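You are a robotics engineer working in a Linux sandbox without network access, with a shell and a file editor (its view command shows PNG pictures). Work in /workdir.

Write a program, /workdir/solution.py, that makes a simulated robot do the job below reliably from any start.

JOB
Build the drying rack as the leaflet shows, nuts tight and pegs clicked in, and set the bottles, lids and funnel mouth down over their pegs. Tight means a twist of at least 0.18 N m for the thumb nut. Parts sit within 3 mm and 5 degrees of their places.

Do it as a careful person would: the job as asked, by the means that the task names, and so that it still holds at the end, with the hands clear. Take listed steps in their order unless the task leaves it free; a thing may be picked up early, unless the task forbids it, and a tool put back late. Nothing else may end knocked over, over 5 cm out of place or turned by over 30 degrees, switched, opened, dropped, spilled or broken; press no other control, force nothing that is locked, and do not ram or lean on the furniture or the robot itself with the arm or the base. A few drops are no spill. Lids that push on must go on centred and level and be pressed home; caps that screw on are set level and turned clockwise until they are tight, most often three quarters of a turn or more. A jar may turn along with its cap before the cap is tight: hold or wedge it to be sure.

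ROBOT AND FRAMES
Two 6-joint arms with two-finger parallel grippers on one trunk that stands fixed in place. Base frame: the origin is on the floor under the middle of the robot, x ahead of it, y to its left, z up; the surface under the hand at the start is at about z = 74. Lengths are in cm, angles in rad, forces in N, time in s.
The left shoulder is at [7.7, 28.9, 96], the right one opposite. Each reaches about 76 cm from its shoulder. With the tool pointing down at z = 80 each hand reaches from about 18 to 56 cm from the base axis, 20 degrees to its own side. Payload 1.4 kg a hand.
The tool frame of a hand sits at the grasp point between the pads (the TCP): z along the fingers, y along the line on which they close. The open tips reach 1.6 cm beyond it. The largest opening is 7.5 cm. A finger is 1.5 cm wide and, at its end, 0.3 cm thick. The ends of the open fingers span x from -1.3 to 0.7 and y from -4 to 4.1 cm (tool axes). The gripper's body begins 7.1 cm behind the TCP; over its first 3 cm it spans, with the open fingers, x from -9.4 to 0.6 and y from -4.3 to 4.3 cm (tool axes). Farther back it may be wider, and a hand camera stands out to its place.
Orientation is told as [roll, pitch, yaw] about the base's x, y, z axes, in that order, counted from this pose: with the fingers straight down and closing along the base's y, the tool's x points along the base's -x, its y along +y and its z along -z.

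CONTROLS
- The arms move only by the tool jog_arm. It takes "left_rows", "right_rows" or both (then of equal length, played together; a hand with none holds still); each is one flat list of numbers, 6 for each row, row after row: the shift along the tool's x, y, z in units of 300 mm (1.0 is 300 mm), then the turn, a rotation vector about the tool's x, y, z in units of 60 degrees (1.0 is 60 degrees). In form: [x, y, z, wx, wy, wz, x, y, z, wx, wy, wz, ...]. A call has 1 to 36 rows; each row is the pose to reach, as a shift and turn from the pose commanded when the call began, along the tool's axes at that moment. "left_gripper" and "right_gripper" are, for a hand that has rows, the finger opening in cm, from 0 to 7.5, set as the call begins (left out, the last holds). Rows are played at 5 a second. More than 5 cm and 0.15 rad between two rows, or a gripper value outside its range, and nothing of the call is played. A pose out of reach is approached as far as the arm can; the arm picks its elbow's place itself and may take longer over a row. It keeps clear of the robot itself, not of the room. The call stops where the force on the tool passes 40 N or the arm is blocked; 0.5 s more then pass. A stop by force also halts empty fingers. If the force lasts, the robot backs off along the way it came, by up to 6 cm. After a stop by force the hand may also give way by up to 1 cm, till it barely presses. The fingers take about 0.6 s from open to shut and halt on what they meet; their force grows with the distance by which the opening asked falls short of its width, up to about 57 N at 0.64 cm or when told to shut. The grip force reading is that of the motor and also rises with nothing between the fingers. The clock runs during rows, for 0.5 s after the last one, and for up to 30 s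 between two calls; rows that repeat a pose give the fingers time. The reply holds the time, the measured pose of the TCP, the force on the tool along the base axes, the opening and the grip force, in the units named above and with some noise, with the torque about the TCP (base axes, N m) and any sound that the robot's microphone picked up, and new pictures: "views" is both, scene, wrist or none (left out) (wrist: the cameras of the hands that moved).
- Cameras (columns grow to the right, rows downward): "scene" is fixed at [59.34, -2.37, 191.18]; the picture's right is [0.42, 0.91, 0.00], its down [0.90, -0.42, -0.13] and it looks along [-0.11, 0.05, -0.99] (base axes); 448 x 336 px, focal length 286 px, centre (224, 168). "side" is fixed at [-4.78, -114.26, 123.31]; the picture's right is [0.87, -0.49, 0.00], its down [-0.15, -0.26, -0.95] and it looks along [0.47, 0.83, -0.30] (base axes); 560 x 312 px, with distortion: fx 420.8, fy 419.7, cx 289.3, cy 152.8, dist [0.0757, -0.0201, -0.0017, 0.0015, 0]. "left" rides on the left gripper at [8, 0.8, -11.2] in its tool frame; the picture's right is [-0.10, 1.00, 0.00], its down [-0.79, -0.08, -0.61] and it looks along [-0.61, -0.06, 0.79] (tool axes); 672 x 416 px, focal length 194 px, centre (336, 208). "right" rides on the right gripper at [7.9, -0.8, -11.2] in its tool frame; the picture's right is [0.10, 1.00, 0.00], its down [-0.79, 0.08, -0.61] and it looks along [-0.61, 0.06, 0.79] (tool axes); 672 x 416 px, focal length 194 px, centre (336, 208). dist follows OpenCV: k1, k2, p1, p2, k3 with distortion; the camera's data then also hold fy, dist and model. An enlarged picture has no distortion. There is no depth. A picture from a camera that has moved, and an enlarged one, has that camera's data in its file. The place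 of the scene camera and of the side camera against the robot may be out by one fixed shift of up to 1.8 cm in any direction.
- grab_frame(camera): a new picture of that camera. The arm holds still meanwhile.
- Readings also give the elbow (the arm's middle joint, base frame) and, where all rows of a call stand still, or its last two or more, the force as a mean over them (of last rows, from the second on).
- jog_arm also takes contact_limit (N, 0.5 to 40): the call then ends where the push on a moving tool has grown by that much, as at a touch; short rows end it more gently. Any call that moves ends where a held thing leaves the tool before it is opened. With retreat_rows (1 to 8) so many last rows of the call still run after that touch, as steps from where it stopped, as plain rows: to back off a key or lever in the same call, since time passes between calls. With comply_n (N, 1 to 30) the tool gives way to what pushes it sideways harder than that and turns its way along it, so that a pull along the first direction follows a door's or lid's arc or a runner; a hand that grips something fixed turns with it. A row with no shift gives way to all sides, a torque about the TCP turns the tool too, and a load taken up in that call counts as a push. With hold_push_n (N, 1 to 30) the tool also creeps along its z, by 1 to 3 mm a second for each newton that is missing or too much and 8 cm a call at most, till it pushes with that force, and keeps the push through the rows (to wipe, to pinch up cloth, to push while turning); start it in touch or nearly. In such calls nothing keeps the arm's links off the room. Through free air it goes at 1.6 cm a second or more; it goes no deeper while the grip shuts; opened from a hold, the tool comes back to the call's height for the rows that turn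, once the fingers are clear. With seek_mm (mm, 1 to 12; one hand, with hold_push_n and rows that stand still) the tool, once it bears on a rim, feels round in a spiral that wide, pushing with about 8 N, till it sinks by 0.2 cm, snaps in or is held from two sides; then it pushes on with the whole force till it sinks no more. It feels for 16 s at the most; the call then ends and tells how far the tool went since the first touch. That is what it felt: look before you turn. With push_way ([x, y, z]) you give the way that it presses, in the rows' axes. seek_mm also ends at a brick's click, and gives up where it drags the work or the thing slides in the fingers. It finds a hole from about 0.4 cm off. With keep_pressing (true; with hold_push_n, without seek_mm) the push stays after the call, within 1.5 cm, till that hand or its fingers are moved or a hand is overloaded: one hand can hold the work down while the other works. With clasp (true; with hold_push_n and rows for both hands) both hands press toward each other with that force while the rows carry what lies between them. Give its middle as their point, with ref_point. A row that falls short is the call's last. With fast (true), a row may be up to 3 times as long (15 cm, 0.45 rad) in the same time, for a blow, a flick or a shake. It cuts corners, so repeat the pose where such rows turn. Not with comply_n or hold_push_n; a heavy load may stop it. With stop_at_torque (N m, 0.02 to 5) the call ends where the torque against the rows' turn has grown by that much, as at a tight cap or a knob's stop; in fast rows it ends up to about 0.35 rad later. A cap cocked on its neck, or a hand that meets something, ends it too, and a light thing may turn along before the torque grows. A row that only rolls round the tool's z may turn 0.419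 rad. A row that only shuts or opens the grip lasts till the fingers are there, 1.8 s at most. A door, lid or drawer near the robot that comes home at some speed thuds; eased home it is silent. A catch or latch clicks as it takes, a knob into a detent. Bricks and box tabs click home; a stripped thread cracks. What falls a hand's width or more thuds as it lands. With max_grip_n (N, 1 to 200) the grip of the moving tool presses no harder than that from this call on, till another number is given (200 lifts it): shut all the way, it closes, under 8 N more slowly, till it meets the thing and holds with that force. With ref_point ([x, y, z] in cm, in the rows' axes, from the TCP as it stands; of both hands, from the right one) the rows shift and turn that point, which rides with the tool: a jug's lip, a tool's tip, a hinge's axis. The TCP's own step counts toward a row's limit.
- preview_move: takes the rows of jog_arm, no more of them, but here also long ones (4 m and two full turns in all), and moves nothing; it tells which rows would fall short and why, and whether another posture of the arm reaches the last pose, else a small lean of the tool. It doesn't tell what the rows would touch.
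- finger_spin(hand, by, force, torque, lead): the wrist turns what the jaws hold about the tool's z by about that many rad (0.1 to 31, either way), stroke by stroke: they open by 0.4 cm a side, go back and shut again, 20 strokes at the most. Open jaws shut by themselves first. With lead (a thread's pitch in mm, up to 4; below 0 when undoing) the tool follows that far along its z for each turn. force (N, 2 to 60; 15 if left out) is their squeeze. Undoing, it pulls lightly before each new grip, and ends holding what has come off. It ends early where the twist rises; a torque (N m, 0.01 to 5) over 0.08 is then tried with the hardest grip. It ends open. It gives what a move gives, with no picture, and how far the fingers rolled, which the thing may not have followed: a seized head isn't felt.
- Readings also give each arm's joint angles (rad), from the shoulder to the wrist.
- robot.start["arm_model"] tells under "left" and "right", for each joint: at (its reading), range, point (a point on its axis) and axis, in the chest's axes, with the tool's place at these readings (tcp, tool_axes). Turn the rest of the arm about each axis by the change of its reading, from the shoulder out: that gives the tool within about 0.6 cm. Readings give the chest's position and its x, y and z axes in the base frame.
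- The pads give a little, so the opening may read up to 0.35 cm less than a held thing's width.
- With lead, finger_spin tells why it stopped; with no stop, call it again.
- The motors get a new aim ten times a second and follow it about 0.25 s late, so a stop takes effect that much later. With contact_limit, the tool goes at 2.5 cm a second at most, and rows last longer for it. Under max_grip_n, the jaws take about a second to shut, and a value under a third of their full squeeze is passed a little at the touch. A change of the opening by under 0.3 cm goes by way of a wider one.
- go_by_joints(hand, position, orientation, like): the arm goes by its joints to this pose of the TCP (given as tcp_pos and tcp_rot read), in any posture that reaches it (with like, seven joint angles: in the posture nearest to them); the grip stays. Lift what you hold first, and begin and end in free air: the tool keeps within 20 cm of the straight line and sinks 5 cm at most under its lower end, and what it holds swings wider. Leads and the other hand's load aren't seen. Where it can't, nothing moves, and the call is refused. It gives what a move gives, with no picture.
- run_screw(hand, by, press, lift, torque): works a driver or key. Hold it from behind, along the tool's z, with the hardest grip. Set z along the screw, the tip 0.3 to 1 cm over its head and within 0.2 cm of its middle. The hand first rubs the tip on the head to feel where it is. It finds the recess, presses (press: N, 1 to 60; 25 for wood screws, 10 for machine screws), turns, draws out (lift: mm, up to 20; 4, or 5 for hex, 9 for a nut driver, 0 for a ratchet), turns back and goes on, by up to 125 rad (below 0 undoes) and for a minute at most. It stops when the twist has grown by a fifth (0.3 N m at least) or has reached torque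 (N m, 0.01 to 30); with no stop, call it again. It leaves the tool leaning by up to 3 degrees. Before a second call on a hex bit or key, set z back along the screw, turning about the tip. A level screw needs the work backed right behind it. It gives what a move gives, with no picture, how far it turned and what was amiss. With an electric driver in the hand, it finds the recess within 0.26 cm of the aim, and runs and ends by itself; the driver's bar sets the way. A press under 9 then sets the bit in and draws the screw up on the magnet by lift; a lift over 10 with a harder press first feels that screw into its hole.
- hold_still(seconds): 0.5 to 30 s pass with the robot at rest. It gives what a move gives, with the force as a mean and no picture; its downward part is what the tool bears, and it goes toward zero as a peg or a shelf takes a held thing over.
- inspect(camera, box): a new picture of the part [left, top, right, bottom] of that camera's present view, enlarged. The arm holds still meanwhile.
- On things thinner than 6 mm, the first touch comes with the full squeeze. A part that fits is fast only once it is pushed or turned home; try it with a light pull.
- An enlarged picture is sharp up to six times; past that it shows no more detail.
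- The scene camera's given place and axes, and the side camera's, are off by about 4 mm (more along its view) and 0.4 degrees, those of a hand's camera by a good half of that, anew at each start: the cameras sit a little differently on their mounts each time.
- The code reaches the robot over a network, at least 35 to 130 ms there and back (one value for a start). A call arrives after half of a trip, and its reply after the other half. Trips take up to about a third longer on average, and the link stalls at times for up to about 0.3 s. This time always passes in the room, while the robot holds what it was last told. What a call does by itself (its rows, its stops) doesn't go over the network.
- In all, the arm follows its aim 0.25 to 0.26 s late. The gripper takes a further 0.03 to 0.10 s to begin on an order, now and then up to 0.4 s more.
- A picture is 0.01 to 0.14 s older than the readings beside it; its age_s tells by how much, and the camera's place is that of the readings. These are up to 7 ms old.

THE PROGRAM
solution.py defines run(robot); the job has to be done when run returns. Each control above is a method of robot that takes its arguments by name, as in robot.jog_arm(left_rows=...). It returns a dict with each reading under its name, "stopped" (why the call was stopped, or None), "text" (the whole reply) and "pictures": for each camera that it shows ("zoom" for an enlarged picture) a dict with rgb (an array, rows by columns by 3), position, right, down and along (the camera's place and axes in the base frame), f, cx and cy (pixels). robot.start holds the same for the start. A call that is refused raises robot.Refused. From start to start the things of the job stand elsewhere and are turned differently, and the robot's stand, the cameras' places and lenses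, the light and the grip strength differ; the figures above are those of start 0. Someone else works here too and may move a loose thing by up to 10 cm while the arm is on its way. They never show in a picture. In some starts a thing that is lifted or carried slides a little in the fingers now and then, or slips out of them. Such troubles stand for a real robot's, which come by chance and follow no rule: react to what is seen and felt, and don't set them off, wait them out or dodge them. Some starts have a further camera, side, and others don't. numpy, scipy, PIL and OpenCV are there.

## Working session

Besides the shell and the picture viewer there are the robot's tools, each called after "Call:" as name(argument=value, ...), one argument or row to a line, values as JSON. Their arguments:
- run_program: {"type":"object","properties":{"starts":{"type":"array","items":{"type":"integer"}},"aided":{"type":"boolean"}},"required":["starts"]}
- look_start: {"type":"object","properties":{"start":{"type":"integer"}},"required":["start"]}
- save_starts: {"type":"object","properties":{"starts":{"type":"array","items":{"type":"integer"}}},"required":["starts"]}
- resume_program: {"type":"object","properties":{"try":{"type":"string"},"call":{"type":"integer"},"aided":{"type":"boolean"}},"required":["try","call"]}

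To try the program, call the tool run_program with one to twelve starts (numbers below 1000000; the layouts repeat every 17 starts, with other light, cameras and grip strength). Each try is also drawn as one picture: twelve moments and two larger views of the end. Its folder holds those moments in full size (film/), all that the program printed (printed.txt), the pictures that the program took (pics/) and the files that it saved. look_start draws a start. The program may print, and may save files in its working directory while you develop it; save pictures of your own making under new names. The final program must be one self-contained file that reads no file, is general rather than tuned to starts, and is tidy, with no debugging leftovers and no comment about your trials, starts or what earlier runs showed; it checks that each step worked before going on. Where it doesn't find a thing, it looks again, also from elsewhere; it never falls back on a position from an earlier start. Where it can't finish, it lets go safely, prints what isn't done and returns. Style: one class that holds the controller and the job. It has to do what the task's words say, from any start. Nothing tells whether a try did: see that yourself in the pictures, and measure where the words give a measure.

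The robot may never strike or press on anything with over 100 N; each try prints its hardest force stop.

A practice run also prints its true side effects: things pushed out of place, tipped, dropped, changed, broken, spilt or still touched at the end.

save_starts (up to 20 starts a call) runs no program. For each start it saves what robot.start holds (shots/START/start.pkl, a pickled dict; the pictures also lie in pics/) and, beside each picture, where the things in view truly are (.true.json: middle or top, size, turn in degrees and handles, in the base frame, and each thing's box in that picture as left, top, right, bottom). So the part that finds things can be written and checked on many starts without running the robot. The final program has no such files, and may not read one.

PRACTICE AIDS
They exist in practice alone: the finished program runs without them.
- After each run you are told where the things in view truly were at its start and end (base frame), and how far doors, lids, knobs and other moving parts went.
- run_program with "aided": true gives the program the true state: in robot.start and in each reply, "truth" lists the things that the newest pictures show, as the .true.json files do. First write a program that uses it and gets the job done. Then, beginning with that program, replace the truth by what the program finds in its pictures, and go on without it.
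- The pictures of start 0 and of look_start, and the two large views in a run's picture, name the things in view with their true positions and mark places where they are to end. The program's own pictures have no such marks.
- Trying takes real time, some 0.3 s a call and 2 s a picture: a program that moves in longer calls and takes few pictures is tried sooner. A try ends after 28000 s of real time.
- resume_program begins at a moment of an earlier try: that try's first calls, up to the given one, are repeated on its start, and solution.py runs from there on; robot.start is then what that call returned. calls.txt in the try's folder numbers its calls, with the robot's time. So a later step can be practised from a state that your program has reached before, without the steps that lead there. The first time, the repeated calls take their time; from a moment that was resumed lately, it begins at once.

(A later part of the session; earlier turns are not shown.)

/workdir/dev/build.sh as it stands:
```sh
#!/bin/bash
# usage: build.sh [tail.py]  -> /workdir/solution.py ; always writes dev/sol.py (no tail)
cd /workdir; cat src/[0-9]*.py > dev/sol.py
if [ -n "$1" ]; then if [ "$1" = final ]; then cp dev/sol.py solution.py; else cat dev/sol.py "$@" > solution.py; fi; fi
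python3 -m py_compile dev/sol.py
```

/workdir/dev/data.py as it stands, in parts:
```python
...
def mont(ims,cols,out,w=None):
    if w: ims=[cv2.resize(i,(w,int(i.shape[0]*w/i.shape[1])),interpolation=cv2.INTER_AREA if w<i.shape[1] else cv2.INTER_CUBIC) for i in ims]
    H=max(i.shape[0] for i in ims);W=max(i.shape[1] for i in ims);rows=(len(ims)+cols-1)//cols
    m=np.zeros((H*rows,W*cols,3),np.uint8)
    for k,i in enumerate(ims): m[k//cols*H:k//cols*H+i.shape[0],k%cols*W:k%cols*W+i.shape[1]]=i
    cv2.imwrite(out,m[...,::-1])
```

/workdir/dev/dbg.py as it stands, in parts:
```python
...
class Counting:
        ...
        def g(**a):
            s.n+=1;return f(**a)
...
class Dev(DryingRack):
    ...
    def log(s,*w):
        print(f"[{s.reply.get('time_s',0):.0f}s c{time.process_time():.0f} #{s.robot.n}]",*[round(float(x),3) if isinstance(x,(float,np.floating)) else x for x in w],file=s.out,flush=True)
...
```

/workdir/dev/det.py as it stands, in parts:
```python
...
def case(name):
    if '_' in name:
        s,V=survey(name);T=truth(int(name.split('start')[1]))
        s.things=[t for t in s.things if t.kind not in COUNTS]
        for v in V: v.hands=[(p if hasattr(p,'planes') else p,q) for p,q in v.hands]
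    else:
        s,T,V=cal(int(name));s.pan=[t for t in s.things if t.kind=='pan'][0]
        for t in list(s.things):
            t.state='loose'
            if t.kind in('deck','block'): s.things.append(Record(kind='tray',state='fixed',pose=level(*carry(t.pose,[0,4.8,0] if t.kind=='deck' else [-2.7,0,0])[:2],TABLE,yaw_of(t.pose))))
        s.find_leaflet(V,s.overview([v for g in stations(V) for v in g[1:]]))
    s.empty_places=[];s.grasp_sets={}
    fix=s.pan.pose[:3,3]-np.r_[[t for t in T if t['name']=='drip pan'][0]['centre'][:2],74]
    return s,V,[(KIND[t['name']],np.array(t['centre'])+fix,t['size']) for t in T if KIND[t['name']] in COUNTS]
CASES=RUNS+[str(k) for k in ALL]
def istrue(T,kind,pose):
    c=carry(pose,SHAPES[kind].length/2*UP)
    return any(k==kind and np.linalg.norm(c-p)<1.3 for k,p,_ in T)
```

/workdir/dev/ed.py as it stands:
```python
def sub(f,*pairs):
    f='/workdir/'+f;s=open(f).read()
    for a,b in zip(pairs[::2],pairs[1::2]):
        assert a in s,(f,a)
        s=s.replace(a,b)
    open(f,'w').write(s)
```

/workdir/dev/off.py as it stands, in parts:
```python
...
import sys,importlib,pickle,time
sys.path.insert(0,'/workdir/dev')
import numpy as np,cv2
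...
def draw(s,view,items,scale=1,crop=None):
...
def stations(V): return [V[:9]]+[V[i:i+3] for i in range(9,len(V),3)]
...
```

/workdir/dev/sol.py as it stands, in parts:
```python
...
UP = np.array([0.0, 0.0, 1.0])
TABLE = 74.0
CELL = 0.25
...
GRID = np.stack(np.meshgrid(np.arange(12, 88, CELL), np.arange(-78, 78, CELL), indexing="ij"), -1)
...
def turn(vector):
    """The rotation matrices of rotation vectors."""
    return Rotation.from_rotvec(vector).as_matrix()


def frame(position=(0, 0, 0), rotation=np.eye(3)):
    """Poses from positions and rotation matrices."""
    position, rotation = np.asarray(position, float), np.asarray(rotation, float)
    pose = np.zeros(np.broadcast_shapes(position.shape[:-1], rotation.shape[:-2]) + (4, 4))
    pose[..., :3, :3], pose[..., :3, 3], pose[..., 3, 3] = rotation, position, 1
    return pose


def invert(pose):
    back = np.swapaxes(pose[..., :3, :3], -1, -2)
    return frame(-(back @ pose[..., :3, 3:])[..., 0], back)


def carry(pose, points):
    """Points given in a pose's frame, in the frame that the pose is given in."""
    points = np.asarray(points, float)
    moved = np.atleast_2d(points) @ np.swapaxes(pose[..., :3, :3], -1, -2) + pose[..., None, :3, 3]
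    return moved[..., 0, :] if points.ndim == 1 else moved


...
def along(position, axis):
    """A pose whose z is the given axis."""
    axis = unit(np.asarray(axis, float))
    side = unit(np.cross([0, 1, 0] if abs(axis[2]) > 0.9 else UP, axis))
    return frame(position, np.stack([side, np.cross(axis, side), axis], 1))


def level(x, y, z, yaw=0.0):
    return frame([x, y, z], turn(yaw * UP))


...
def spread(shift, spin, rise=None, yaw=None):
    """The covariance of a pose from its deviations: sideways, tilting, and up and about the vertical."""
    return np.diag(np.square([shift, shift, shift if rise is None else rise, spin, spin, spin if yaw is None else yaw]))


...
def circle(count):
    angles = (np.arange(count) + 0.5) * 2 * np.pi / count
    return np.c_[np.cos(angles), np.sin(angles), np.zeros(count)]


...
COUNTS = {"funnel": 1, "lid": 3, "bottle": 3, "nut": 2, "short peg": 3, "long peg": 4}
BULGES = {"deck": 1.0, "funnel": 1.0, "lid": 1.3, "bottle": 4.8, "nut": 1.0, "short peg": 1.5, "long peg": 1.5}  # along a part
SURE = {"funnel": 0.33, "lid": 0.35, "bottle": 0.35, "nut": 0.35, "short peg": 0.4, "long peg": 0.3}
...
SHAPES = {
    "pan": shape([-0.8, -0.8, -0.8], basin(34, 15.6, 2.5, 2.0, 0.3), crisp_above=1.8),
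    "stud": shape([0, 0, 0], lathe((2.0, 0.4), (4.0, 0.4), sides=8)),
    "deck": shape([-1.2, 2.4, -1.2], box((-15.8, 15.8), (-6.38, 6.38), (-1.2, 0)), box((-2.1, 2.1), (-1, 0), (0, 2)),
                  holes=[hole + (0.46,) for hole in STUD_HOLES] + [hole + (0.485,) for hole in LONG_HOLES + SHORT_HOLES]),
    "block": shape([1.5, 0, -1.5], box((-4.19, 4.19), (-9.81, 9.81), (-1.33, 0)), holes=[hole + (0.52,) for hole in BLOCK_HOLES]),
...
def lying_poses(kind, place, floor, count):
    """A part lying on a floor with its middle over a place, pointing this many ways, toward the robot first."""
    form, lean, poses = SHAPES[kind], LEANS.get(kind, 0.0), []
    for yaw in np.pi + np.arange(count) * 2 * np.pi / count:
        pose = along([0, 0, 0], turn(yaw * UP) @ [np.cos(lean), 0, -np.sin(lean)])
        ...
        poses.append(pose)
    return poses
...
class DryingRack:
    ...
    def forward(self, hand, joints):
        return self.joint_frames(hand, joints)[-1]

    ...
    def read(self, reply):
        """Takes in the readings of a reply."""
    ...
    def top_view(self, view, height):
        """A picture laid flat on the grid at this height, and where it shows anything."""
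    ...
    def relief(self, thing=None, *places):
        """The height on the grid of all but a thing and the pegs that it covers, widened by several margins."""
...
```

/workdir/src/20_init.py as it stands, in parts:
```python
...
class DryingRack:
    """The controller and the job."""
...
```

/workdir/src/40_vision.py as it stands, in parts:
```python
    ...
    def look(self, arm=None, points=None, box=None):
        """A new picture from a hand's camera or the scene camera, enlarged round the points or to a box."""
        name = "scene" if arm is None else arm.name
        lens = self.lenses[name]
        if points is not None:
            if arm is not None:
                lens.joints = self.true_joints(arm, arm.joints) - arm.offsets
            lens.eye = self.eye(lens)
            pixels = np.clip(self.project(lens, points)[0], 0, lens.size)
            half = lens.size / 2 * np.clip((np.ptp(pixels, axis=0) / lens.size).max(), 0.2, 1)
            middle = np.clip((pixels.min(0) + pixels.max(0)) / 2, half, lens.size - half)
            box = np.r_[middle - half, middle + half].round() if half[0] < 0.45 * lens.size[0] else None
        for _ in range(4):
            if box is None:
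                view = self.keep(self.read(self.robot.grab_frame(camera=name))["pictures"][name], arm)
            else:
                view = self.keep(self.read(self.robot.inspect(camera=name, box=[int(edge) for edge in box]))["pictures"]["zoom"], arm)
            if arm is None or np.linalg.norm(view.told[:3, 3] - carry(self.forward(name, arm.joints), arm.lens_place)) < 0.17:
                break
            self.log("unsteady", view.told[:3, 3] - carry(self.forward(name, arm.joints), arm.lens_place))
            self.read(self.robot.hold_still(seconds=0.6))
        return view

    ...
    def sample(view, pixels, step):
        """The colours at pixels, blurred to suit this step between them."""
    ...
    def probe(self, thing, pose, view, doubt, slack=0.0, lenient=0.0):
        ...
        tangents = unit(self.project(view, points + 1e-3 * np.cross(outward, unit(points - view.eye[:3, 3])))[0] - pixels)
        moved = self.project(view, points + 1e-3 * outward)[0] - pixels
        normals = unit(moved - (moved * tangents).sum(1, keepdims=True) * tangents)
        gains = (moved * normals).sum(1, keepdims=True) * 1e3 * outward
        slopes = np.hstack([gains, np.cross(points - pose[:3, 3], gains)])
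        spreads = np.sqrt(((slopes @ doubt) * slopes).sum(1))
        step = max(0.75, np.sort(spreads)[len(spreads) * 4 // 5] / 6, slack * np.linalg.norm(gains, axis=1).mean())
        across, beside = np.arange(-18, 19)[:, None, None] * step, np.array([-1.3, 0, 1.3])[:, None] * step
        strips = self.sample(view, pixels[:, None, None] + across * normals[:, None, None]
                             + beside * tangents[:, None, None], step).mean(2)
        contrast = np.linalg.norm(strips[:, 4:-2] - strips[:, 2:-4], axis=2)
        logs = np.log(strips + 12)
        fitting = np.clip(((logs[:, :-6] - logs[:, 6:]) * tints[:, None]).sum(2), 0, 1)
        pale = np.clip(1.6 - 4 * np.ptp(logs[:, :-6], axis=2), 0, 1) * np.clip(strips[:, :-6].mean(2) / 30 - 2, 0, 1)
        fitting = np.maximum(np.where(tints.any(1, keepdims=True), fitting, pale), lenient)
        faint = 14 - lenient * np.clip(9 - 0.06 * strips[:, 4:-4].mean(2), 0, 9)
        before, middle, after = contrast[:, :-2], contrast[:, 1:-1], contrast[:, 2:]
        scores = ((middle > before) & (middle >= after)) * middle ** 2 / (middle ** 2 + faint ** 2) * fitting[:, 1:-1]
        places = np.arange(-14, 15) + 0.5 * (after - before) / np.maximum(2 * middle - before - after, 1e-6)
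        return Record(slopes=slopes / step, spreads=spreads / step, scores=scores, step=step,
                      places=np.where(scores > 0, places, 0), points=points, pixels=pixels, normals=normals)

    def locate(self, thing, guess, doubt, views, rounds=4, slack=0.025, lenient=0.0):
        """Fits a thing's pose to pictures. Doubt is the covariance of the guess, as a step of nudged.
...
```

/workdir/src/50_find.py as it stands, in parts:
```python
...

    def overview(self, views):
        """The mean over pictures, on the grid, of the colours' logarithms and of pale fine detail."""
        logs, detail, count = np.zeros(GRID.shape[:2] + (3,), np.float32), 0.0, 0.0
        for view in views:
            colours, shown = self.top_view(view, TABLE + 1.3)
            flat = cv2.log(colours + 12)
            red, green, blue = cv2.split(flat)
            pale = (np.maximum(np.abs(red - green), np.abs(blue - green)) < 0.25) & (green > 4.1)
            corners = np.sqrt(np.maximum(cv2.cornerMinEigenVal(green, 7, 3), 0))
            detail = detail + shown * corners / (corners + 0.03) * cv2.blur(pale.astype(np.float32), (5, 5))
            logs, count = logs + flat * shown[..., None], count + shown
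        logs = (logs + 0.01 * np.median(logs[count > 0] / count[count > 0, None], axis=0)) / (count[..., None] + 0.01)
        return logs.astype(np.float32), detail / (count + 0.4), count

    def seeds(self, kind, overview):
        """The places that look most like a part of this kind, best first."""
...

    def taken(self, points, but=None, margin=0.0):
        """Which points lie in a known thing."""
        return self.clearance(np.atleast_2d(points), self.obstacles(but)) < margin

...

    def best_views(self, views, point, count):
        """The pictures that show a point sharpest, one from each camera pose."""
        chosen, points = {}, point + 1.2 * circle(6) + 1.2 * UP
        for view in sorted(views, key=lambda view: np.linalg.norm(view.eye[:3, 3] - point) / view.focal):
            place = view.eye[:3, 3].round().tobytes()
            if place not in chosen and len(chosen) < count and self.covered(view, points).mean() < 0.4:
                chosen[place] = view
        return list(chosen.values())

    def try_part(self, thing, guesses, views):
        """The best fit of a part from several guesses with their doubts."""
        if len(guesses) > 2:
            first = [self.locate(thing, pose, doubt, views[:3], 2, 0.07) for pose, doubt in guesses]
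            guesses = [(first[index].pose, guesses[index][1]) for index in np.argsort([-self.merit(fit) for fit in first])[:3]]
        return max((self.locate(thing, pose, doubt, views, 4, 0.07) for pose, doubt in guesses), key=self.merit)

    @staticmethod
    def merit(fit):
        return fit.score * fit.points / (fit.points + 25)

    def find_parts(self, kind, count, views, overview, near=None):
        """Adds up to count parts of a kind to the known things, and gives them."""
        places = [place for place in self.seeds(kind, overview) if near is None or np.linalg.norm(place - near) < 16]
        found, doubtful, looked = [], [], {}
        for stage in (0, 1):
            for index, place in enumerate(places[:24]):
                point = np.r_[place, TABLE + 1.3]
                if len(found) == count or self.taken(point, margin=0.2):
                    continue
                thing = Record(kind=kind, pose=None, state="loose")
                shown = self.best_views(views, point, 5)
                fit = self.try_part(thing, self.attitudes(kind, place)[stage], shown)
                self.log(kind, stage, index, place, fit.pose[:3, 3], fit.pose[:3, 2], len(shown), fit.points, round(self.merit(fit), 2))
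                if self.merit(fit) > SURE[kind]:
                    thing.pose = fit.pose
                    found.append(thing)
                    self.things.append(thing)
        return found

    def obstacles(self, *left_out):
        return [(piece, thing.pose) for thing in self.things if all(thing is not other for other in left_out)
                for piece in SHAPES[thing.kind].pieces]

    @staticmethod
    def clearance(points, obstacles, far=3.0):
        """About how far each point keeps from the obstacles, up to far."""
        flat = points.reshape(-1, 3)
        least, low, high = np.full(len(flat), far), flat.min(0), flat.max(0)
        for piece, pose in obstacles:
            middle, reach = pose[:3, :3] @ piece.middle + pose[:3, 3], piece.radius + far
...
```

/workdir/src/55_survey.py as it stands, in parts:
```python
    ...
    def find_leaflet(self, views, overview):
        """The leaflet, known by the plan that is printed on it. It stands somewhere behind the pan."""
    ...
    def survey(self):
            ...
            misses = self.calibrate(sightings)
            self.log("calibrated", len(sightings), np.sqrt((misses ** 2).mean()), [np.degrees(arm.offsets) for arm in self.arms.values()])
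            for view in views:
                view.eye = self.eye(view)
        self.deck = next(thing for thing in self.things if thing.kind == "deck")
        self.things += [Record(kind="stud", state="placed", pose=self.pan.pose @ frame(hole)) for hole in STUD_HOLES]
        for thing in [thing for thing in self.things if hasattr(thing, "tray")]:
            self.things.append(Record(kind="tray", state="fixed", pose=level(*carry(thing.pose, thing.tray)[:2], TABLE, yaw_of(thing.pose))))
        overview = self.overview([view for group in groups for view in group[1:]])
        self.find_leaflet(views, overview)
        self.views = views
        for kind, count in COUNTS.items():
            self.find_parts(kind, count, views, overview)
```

View /tmp/m.png

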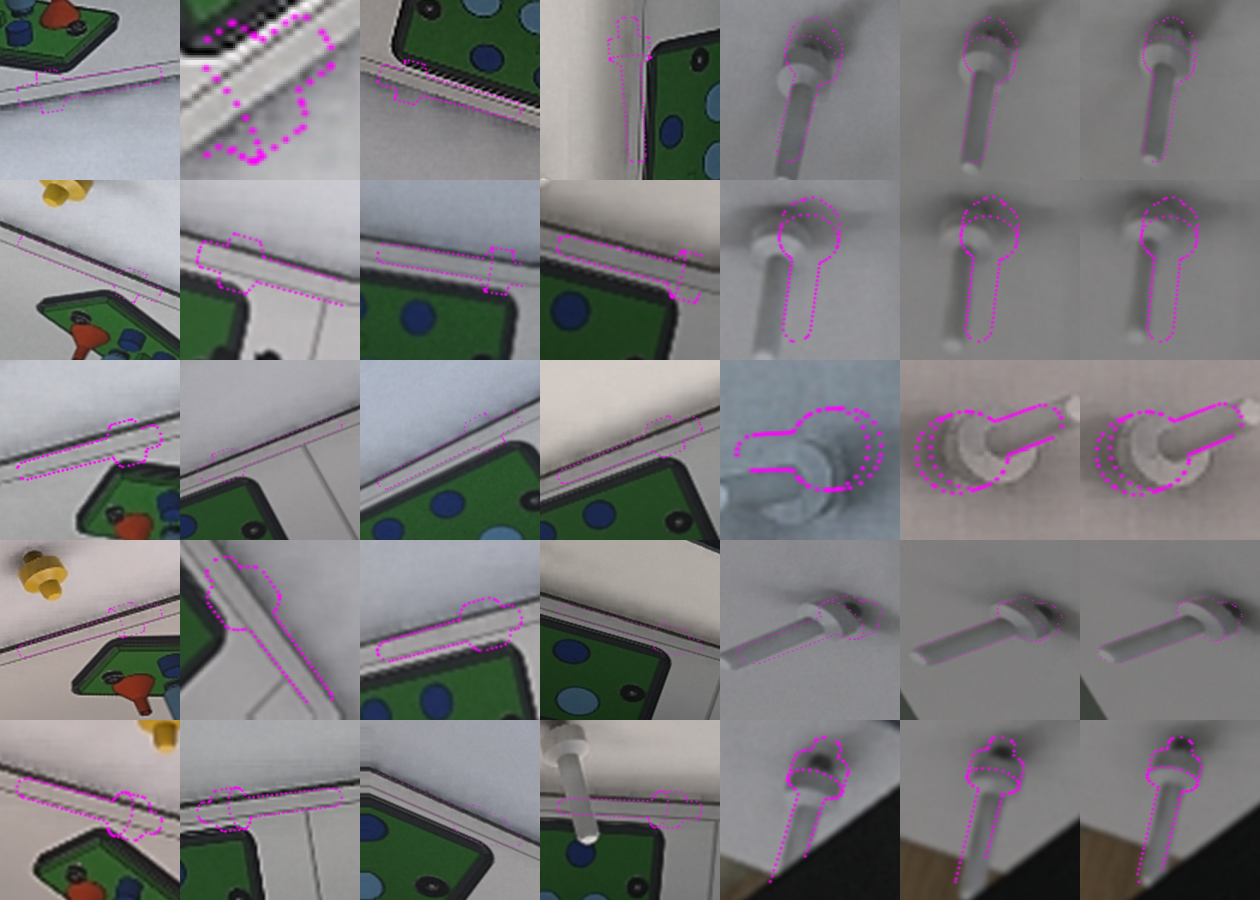

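```bash
cd /workdir; python3 - <<'EOF'
import sys; sys.path.insert(0,'/workdir/dev')
from ed import sub
sub('src/40_vision.py','''        strips = self.sample(view, pixels[:, None, None] + across * normals[:, None, None]
                             + beside * tangents[:, None, None], step).mean(2)
        contrast = np.linalg.norm(strips[:, 4:-2] - strips[:, 2:-4], axis=2)
''','''        strips = self.sample(view, pixels[:, None, None] + across * normals[:, None, None] + beside * tangents[:, None, None], step)
        slant, strips = np.linalg.norm(strips[:, 4:-4, 2] - strips[:, 4:-4, 0], axis=2), strips.mean(2)
        contrast = np.linalg.norm(strips[:, 4:-2] - strips[:, 2:-4], axis=2)
''','''middle ** 2 / (middle ** 2 + faint ** 2) * fitting''','''middle ** 2 / (middle ** 2 + faint ** 2 + slant ** 2) * fitting''',
'''            if arm is None or np.linalg.norm(view.told[:3, 3] - carry(self.forward(name, arm.joints), arm.lens_place)) < 0.17:
                break
            self.log("unsteady", view.told[:3, 3] - carry(self.forward(name, arm.joints), arm.lens_place))
''','''            if arm is None:
                break
            before, arm.lens_place = arm.lens_place, carry(invert(self.forward(name, arm.joints)), view.told[:3, 3])
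            if np.linalg.norm(arm.lens_place - before) < 0.17:
                break
            self.log("unsteady", arm.lens_place - before)
''')
f='/workdir/src/50_find.py';s=open(f).read()
a=s.index('    def taken(');b=s.index('    def best_views(');c=s.index('    def try_part(');d=s.index('    def obstacles(')
s=s[:a]+'''    def taken(self, point, margin):
        """Whether a point lies in a known thing, or this near to one."""
        return self.clearance(point[None], self.obstacles())[0] < margin

    @staticmethod
    def attitudes(kind, place, floors, usual):
        """The usual or the other ways in which a part may rest with its bulge over a place, with their doubts."""
        form, steady = SHAPES[kind], spread(0.7, 0.012, 0.15, 1e-3)
        lying = [(pose @ frame((form.length / 2 - BULGES[kind]) * UP), spread(0.6, 0.06, 0.3, 0.15))
                 for pose in lying_poses(kind, place, np.mean(floors), 12)]
        upright = [(level(*place, floor), steady) for floor in floors]
        upturned = [(along(np.r_[place, floor + form.length], -UP), steady) for floor in floors if kind in ("nut", "lid", "bottle")]
        if kind == "bottle":
            return lying[:1] if usual else upright + upturned + lying[1:]
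        return upright if usual else lying + upturned

'''+s[b:c]+'''    def try_part(self, thing, guesses, views):
        """The best fit of a part from several guesses with their doubts."""
        if len(guesses) > 2:
            first = [self.locate(thing, pose, doubt, views[:3], 2, 0.07) for pose, doubt in guesses]
            guesses = [(first[index].pose, guesses[index][1]) for index in np.argsort([-self.merit(fit) for fit in first])[:3]]
        return max((self.locate(thing, pose, doubt, views, 4, 0.07) for pose, doubt in guesses), key=self.merit)

    @staticmethod
    def merit(fit):
        return fit.score * fit.points / (fit.points + 25)

    def candidate(self, kind, place, floors, usual, views):
        """The part of a kind that best fits the pictures near a place, with its merit."""
        thing = Record(kind=kind, pose=None, state="loose", shunned=[])
        shown = self.best_views(views, np.r_[place, floors[-1] + 1], 5)
        fit = self.try_part(thing, self.attitudes(kind, place, floors, usual), shown)
        thing.pose, thing.merit = fit.pose, self.merit(fit)
        if kind == "long peg" and abs(fit.pose[2, 2]) < 0.5:  # a bare edge fits a lying peg too, but equally well further along
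            slid = [self.locate(thing, fit.pose @ frame(shift * UP), spread(0.1, 0.02), shown, 2, 0.07) for shift in (-3, 3)]
            thing.merit -= max(0.0, 1.3 * max(map(self.merit, slid)) - 0.5 * thing.merit)
        thing.merit -= 0.15 * sum(other == kind and np.linalg.norm(point - fit.pose[:3, 3]) < 2 for other, point in self.empty_places)
        self.log(kind, usual, place, fit.pose[:3, 3], fit.pose[:3, 2], len(shown), fit.points, round(self.merit(fit), 2), round(thing.merit, 2))
        return thing

    def missing(self, kind):
        return COUNTS[kind] - sum(thing.kind == kind for thing in self.things)

    def find_parts(self, kind, views, overviews):
        """Adds the parts of a kind that are not yet known to the known things."""
        tops, doubtful = self.relief()[0], []
        for overview, usual in itertools.product(overviews, (True, False)):
            for place in self.seeds(kind, overview)[:30 if usual else 16]:
                top = float(tops[tuple(((place - GRID[0, 0]) / CELL).round().astype(int))])
                floors = (TABLE, TABLE + 0.6) if overview is overviews[0] else (top,)
                if self.missing(kind) and (top > TABLE + 1.5) == (len(floors) == 1) and top < TABLE + 3.2 \\
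                        and not self.taken(np.r_[place, floors[0] + 1.3], 0.2):
                    thing = self.candidate(kind, place, floors, usual, views)
                    (self.things if usual and thing.merit > SURE[kind] else doubtful).append(thing)
        for thing in sorted(doubtful, key=lambda thing: -thing.merit):
            if self.missing(kind) and thing.merit > 0.6 * SURE[kind] and not self.taken(carry(thing.pose, BULGES[kind] * UP), 0.0):
                self.things.append(thing)

    def find_all_parts(self, views):
        enlarged = [view for view in views if view.focal > 1.5 * self.lenses[view.arm.name if view.arm else "scene"].focal]
        overviews = [self.overview(enlarged, TABLE + height) for height in (1.3, 3.6)]
        for kind in COUNTS:
            self.find_parts(kind, views, overviews)

'''+s[d:]
s=s.replace('def overview(self, views):','def overview(self, views, height):').replace('self.top_view(view, TABLE + 1.3)','self.top_view(view, height)').replace('"""The mean over pictures, on the grid, of','"""The mean over pictures, on the grid at a height, of')
open(f,'w').write(s)
sub('src/55_survey.py','''        overview = self.overview([view for group in groups for view in group[1:]])
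        self.find_leaflet(views, overview)
        self.views = views
        for kind, count in COUNTS.items():
            self.find_parts(kind, count, views, overview)
''','''        self.find_leaflet(views, self.overview([view for group in groups for view in group[1:]], TABLE + 1.3))
        self.views = views
        self.find_all_parts(views)
''')
sub('dev/det.py','for v in g[1:]]))','for v in g[1:]],75.3))')
EOF
dev/build.sh; cd dev; cat > det1.py <<'EOF'
from det import *
for name in sys.argv[2:] if len(sys.argv)>2 else CASES[int(sys.argv[1])::2]:
    s,V,T=case(name);C=[];old=DryingRack.candidate
    def cand(*a):
        t=old(s,*a);C.append(t);return t
    s.candidate=cand;t0=time.process_time();s.find_all_parts(V);txt=f'{name} {time.process_time()-t0:.0f}s'
    for k in COUNTS:
        F=[t for t in s.things if t.kind==k]
        txt+=' | '+k[0]+k[-1]+' '+' '.join(f"{t.merit*100:.0f}"+('' if istrue(T,k,t.pose) or k=='short peg' else f'!{t.pose[:2,3].round()}')+('' if (t.pose[2,2]>.97)!=(k=='bottle') else '~') for t in F)+' MISS'*s.missing(k)
        R=[t.merit for t in C if t.kind==k and not any(t is f or np.linalg.norm(f.pose[:3,3]-t.pose[:3,3])<2.5 for f in F)]
        if R and max(R)>.15: txt+=f' ({max(R)*100:.0f})'
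    print(txt,flush=True)
EOF
(./py det1.py 0 & ./py det1.py 1; wait) 2>&1 | tail -30
```

```text
033_start0 26s | fl 44 | ld 53 49 45 | be 50 53 31 (27) | nt 53 43 | sg 45 43 41~ | lg 48 38 41 34
033_start13 34s | fl 45 | ld 50 49 51 | be 42 37 40 | nt 49 47 | sg 40 40 34 | lg 34 37 37 29
027_start3 12s | fl 38 | ld 59 61 65 | be 56 56 52 | nt 52 57 | sg 49 43 38 | lg 35 43 39 33
027_start13 36s | fl 43 | ld 51 48 45 | be 41 35 41 | nt 47 48 | sg 42 40 35 | lg 35 37 34 23
0 19s | fl 54 | ld 55 47 49 | be 41 44 51 | nt 50 54 | sg 43 36 32~ | lg 51 41 37 35
032_start7 6s | fl 42 | ld 54 52 50 | be 45 51 49 | nt 70 65 | sg 48 42 51 | lg 61 54 49 52
1 33s | fl 43 | ld 60 58 51 | be 46 49 56 | nt 63 50 | sg 37 36 35 | lg 39 48 41 38~ (25)
2 41s | fl 40 | ld 56 49 52 | be 48 47 48 | nt 57 56 | sg 42 44 37 | lg 43 41 43 41~ (17)
3 11s | fl 45 | ld 60 52 62 | be 54 56 58 | nt 61 53 | sg 48 47 38 | lg 37 45 45 38
5 20s | fl 42 | ld 44 49 42 | be 57 38 34 (33) | nt 51 50 | sg 41 40 34 | lg 59 62 38 39
6 18s | fl 44 | ld 54 44 46 | be 49 56 64 | nt 53 44 | sg 43 39 31 (15) | lg 44 42 46 42
8 12s | fl 42 | ld 64 56 54 | be 45 43 52 | nt 63 56 | sg 44 43 29~ | lg 47 38 45 50
10 33s | fl 41 | ld 60 59 54 | be 43 43 51 | nt 59 56 | sg 48 48 42 | lg 39 49 45 52~ (24)
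12 34s | fl 44 | ld 60 45 49 | be 45 51 54 | nt 50 45 | sg 47 41 38 | lg 33 35 36 48~ (19)
15 17s | fl 55 | ld 60 44 43 | be 35 38 42 | nt 43 58 | sg 36 36 35 (18) | lg 38 54 43 50
13 32s | fl 41 | ld 45 51 51 | be 46 49 46 | nt 53 55 | sg 42 40 36 | lg 33 37 44 MISS (20)
16 22s | fl 47 | ld 56 42 51 | be 42 50 52 | nt 51 34~ | sg 42 42 31 | lg 39 38 40 38
```

```bash
cd /workdir/dev; cat > /tmp/q.py <<'EOF'
from det import *
ims=[]
for name,k,j in (('16','nut',1),('033_start0','bottle',2),('5','bottle',2),('8','short peg',2),('6','short peg',2),('1','long peg',3),('027_start13','long peg',3)):
    s,V,T=case(name);ov=[s.overview([v for g in stations(V) for v in g[1:]],h) for h in (75.3,77.6)];s.find_parts(k,V,ov)
    th=[t for t in s.things if t.kind==k][j];print(name,th.pose[:3,3],th.pose[:3,2],[(p,z) for q,p,z in T if q==k and np.linalg.norm(p-th.pose[:3,3])<6])
    vs=s.best_views(V,carry(th.pose,1.3*UP),5);ims+=[draw(s,v,[(th,th.pose)],3,180) for v in (vs*4)[:4]]
data.mont([ims[i*4+j] for j in range(4) for i in range(7)],7,'/tmp/m.png')
EOF
./py /tmp/q.py
```

```text
16 [ 59.69 -31.33  75.91] [-0.02  0.   -1.  ] [(array([ 59.62, -31.09,  75.01]), [2.8, 2.8, 1.6])]
033_start0 [ 35.83 -33.47  76.78] [ 1.   -0.01 -0.02] [(array([ 40.51, -33.58,  76.67]), [4.2, 4.2, 8.8])]
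5 [ 29.44 -22.68  76.67] [-1. -0. -0.] [(array([ 24.26, -22.76,  76.71]), [4.2, 4.2, 8.8])]
8 [ 30.81 -31.44  75.06] [-1.   -0.03  0.01] [(array([ 29.24, -31.47,  74.92]), [1.9, 1.9, 3.3])]
6 [34.87 22.4  74.18] [-0.02  0.    1.  ] [(array([34.93, 22.52, 75.64]), [1.9, 1.9, 3.3])]
1 [ 48.17 -47.38  75.27] [-0.03 -0.99 -0.14] [(array([ 48.12, -50.53,  74.89]), [1.9, 1.9, 6.9])]
027_start13 [ 40.6  -52.32  74.63] [-0.01  0.01  1.  ] [(array([ 40.8 , -52.79,  77.4 ]), [1.9, 1.9, 6.9])]
```

View /tmp/m.png

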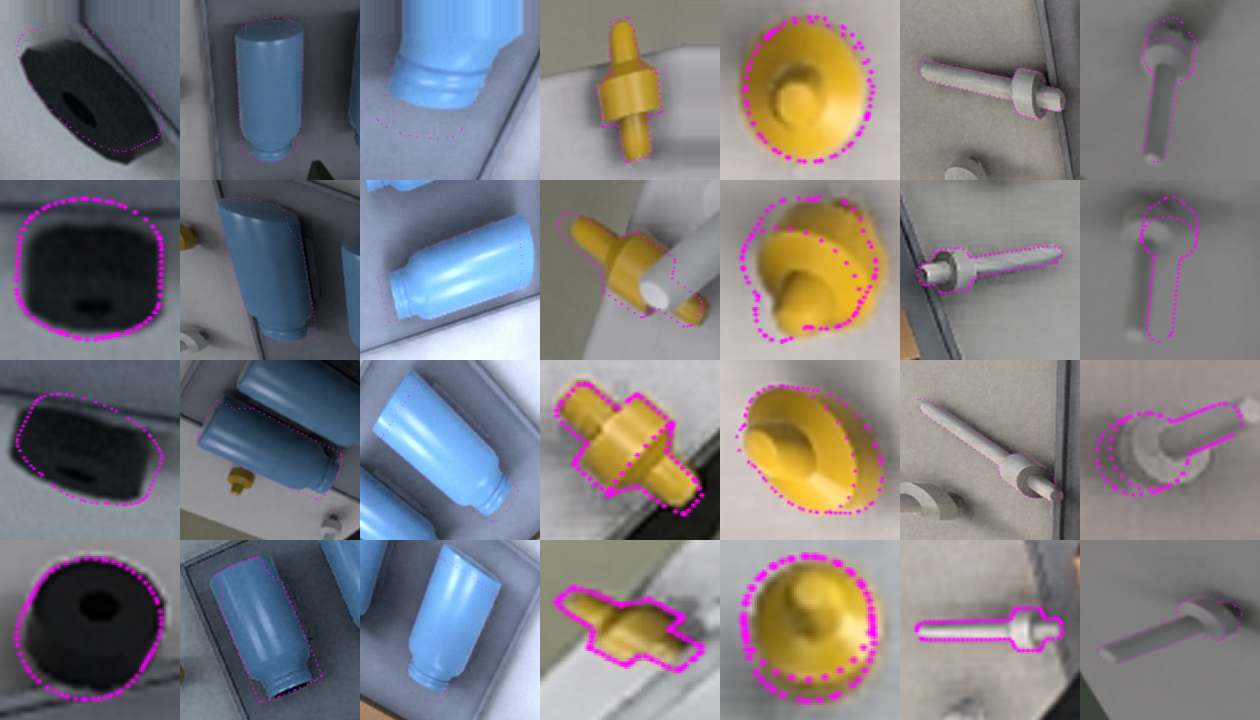

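```bash
cd /workdir; python3 - <<'EOF'
import sys; sys.path.insert(0,'/workdir/dev')
from ed import sub
sub('src/50_find.py','''        thing.pose, thing.merit = fit.pose, self.merit(fit)
''','''        if self.merit(fit) > 0.4 * SURE[kind]:
            fit = self.polish(thing, fit, floors, shown)
        thing.pose, thing.merit = fit.pose, self.merit(fit) - 0.08 * (fit.pose[2, 2] < -0.7)
''','''    def candidate(''','''    @staticmethod
    def flipped(kind, pose):
        """A part end for end in the same place."""
        return pose @ frame(SHAPES[kind].length * UP, turn([np.pi, 0, 0]))

    def polish(self, thing, fit, floors, views):
        """Tries whether a part fits better a little aside, or end for end."""
        if fit.pose[2, 2] > 0.7:
            doubt = spread(0.25, 0.012, 0.12, 1e-3)
            poses = [level(*(fit.pose[:2, 3] + offset[:2]), floor) for floor in floors for offset in 0.6 * circle(5)]
        else:
            doubt = spread(0.25, 0.04)
            poses = [pose @ frame(shift * UP) for pose in (fit.pose, self.flipped(thing.kind, fit.pose)) for shift in (-0.8, 0, 0.8)]
        return max([fit] + [self.locate(thing, pose, doubt, views, 3, 0.07) for pose in poses], key=self.merit)

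    def candidate(''')
EOF
dev/build.sh; cd dev; sed -i 's/np.linalg.norm(c-p)<1.3/np.linalg.norm(c-p)<.55/' det.py; (./py det1.py 0 & ./py det1.py 1; wait) 2>&1 | tail -30
```

```text
033_start0 30s | fl 44 | ld 53 49 45 | be 47 50 53 | nt 54 44 | sg 45 43 41~ | lg 48 39 41 34![ 74. -37.]
033_start13 57s | fl 45 | ld 50 49 52 | be 42 37 40 | nt 49 47 | sg 40 41 34 | lg 34 37 37 29
027_start3 28s | fl 38 | ld 59 61 65 | be 57 56 52 | nt 52 57 | sg 49 43 38 (25) | lg 35 43 39 34
027_start13 58s | fl 43 | ld 51 48 45 | be 41 36 42 | nt 47 48 | sg 42 41 35 | lg 35 37 34 30 (15)
032_start7 19s | fl 43 | ld 54 52 50 | be 46 51 49 | nt 70 65 | sg 48 42 51 | lg 61 54 49 52
0 31s | fl 54 | ld 55 48 49 | be 41 44 52 | nt 51 55 | sg 43 36 32~ | lg 51 41 37 35
1 65s | fl 43 | ld 60 58 51 | be 46 50 56 | nt 63 50 | sg 37 37 35 | lg 40 48 41 38~ (26)
2 71s | fl 40 | ld 56 49 53 | be 48 48 48 | nt 58 56 | sg 42 44 37 | lg 43 41 43 41~ (17)
3 28s | fl 45 | ld 60 53 62 | be 54 56 58 | nt 61 53 | sg 49 47 38 | lg 37 45 45 39
5 33s | fl 42 | ld 44 49 42 | be 58 58 39 | nt 51 51 | sg 41 40 34 | lg 59 62 39 40
6 35s | fl 44 | ld 55 44 47 | be 50 56 64 | nt 53 44 | sg 43 40 31 (15) | lg 44 42 47 42
8 27s | fl 43 | ld 64 56 54 | be 46 44 53 | nt 63 56 | sg 44 44 30~ | lg 47 41 46 50 (17)
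10 49s | fl 41![45. 55.] | ld 60 59 55 | be 44 44 52 | nt 59 56 | sg 48 49 42 | lg 39 50 45 52~ (25)
12 57s | fl 44 | ld 60 45 50 | be 45 51 55 | nt 50 45 | sg 47 41 38 | lg 33 36 36 48~ (21)
13 55s | fl 42 | ld 45 51 51 | be 46 49 46 | nt 53 55 | sg 40 42 36 | lg 33 37 44 MISS (20)
15 35s | fl 56 | ld 60 44 43 | be 35 38 44 | nt 43 58 | sg 37~ 36 36 (15) | lg 39 54 43 50
16 41s | fl 47 | ld 57 43 51 | be 42 50 52 | nt 51 44~ (18) | sg 42 42 31 | lg 41 38 40 38
```

```bash
cd /workdir/dev; sed -i "s/for name,k,j in .*/for name,k,j in (('16','nut',1),('15','short peg',0),('8','short peg',2),('10','funnel',0),('033_start0','long peg',3),('033_start0','short peg',2),('027_start13','long peg',3)):/" /tmp/q.py; ./py /tmp/q.py; grep -h -A12 '"thumb nut"' ../shots/16/pics/*scene.true.json | tr -d ' \n' | cut -c1-500
```

```text
16 [ 59.33 -31.27  74.16] [ 0.27 -0.04  0.96] [(array([ 59.62, -31.09,  75.01]), [2.8, 2.8, 1.6])]
15 [ 21.5  -24.77  75.76] [-0.18 -0.95 -0.25] [(array([ 21.38, -26.1 ,  75.61]), [1.9, 1.9, 3.3])]
8 [ 30.8  -31.44  75.06] [-1.   -0.03  0.02] [(array([ 29.24, -31.47,  74.92]), [1.9, 1.9, 3.3])]
10 [44.76 54.62 74.45] [ 0.   -0.02  1.  ] [(array([44.57, 55.02, 77.31]), [5.6, 5.3, 6.6])]
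033_start0 [ 73.73 -37.19  74.43] [-0. -0.  1.] [(array([ 74.31, -37.28,  77.37]), [1.9, 1.9, 6.9])]
033_start0 [ 68.19 -10.6   75.07] [ 0.04  1.   -0.06] []
027_start13 [ 41.06 -53.05  73.99] [ 0.   -0.01  1.  ] [(array([ 40.8 , -52.79,  77.4 ]), [1.9, 1.9, 6.9])]
{"time_s":0.0,"things":[{"name":"drippan","centre":[43.6,7.0,76.0],"size":[34.0,15.6,4.0],"yaw":-90.0,"tilt":0,"foot_top_z":[74.0,78.0],"box":[207,139,286,198]},{"name":"pegdeck","centre":[41.1,35.2,76.2],"size":[31.6,12.8,3.2],"yaw":0.0,"tilt":0,"foot_top_z":[74.6,77.8],"box":[121,147,164,251]},{"name":"wide-mouthbottle","centre":[30.3,-18.1,76.7],"size":[4.2,4.2,8.8],"yaw":90.0,"tilt":90,"foot_top_z":[74.4,79.0],"box":[312,193,329,207]},{"name":"deeplid","centre":[43.9,57.9,75.3],"size":[3.6,3
```

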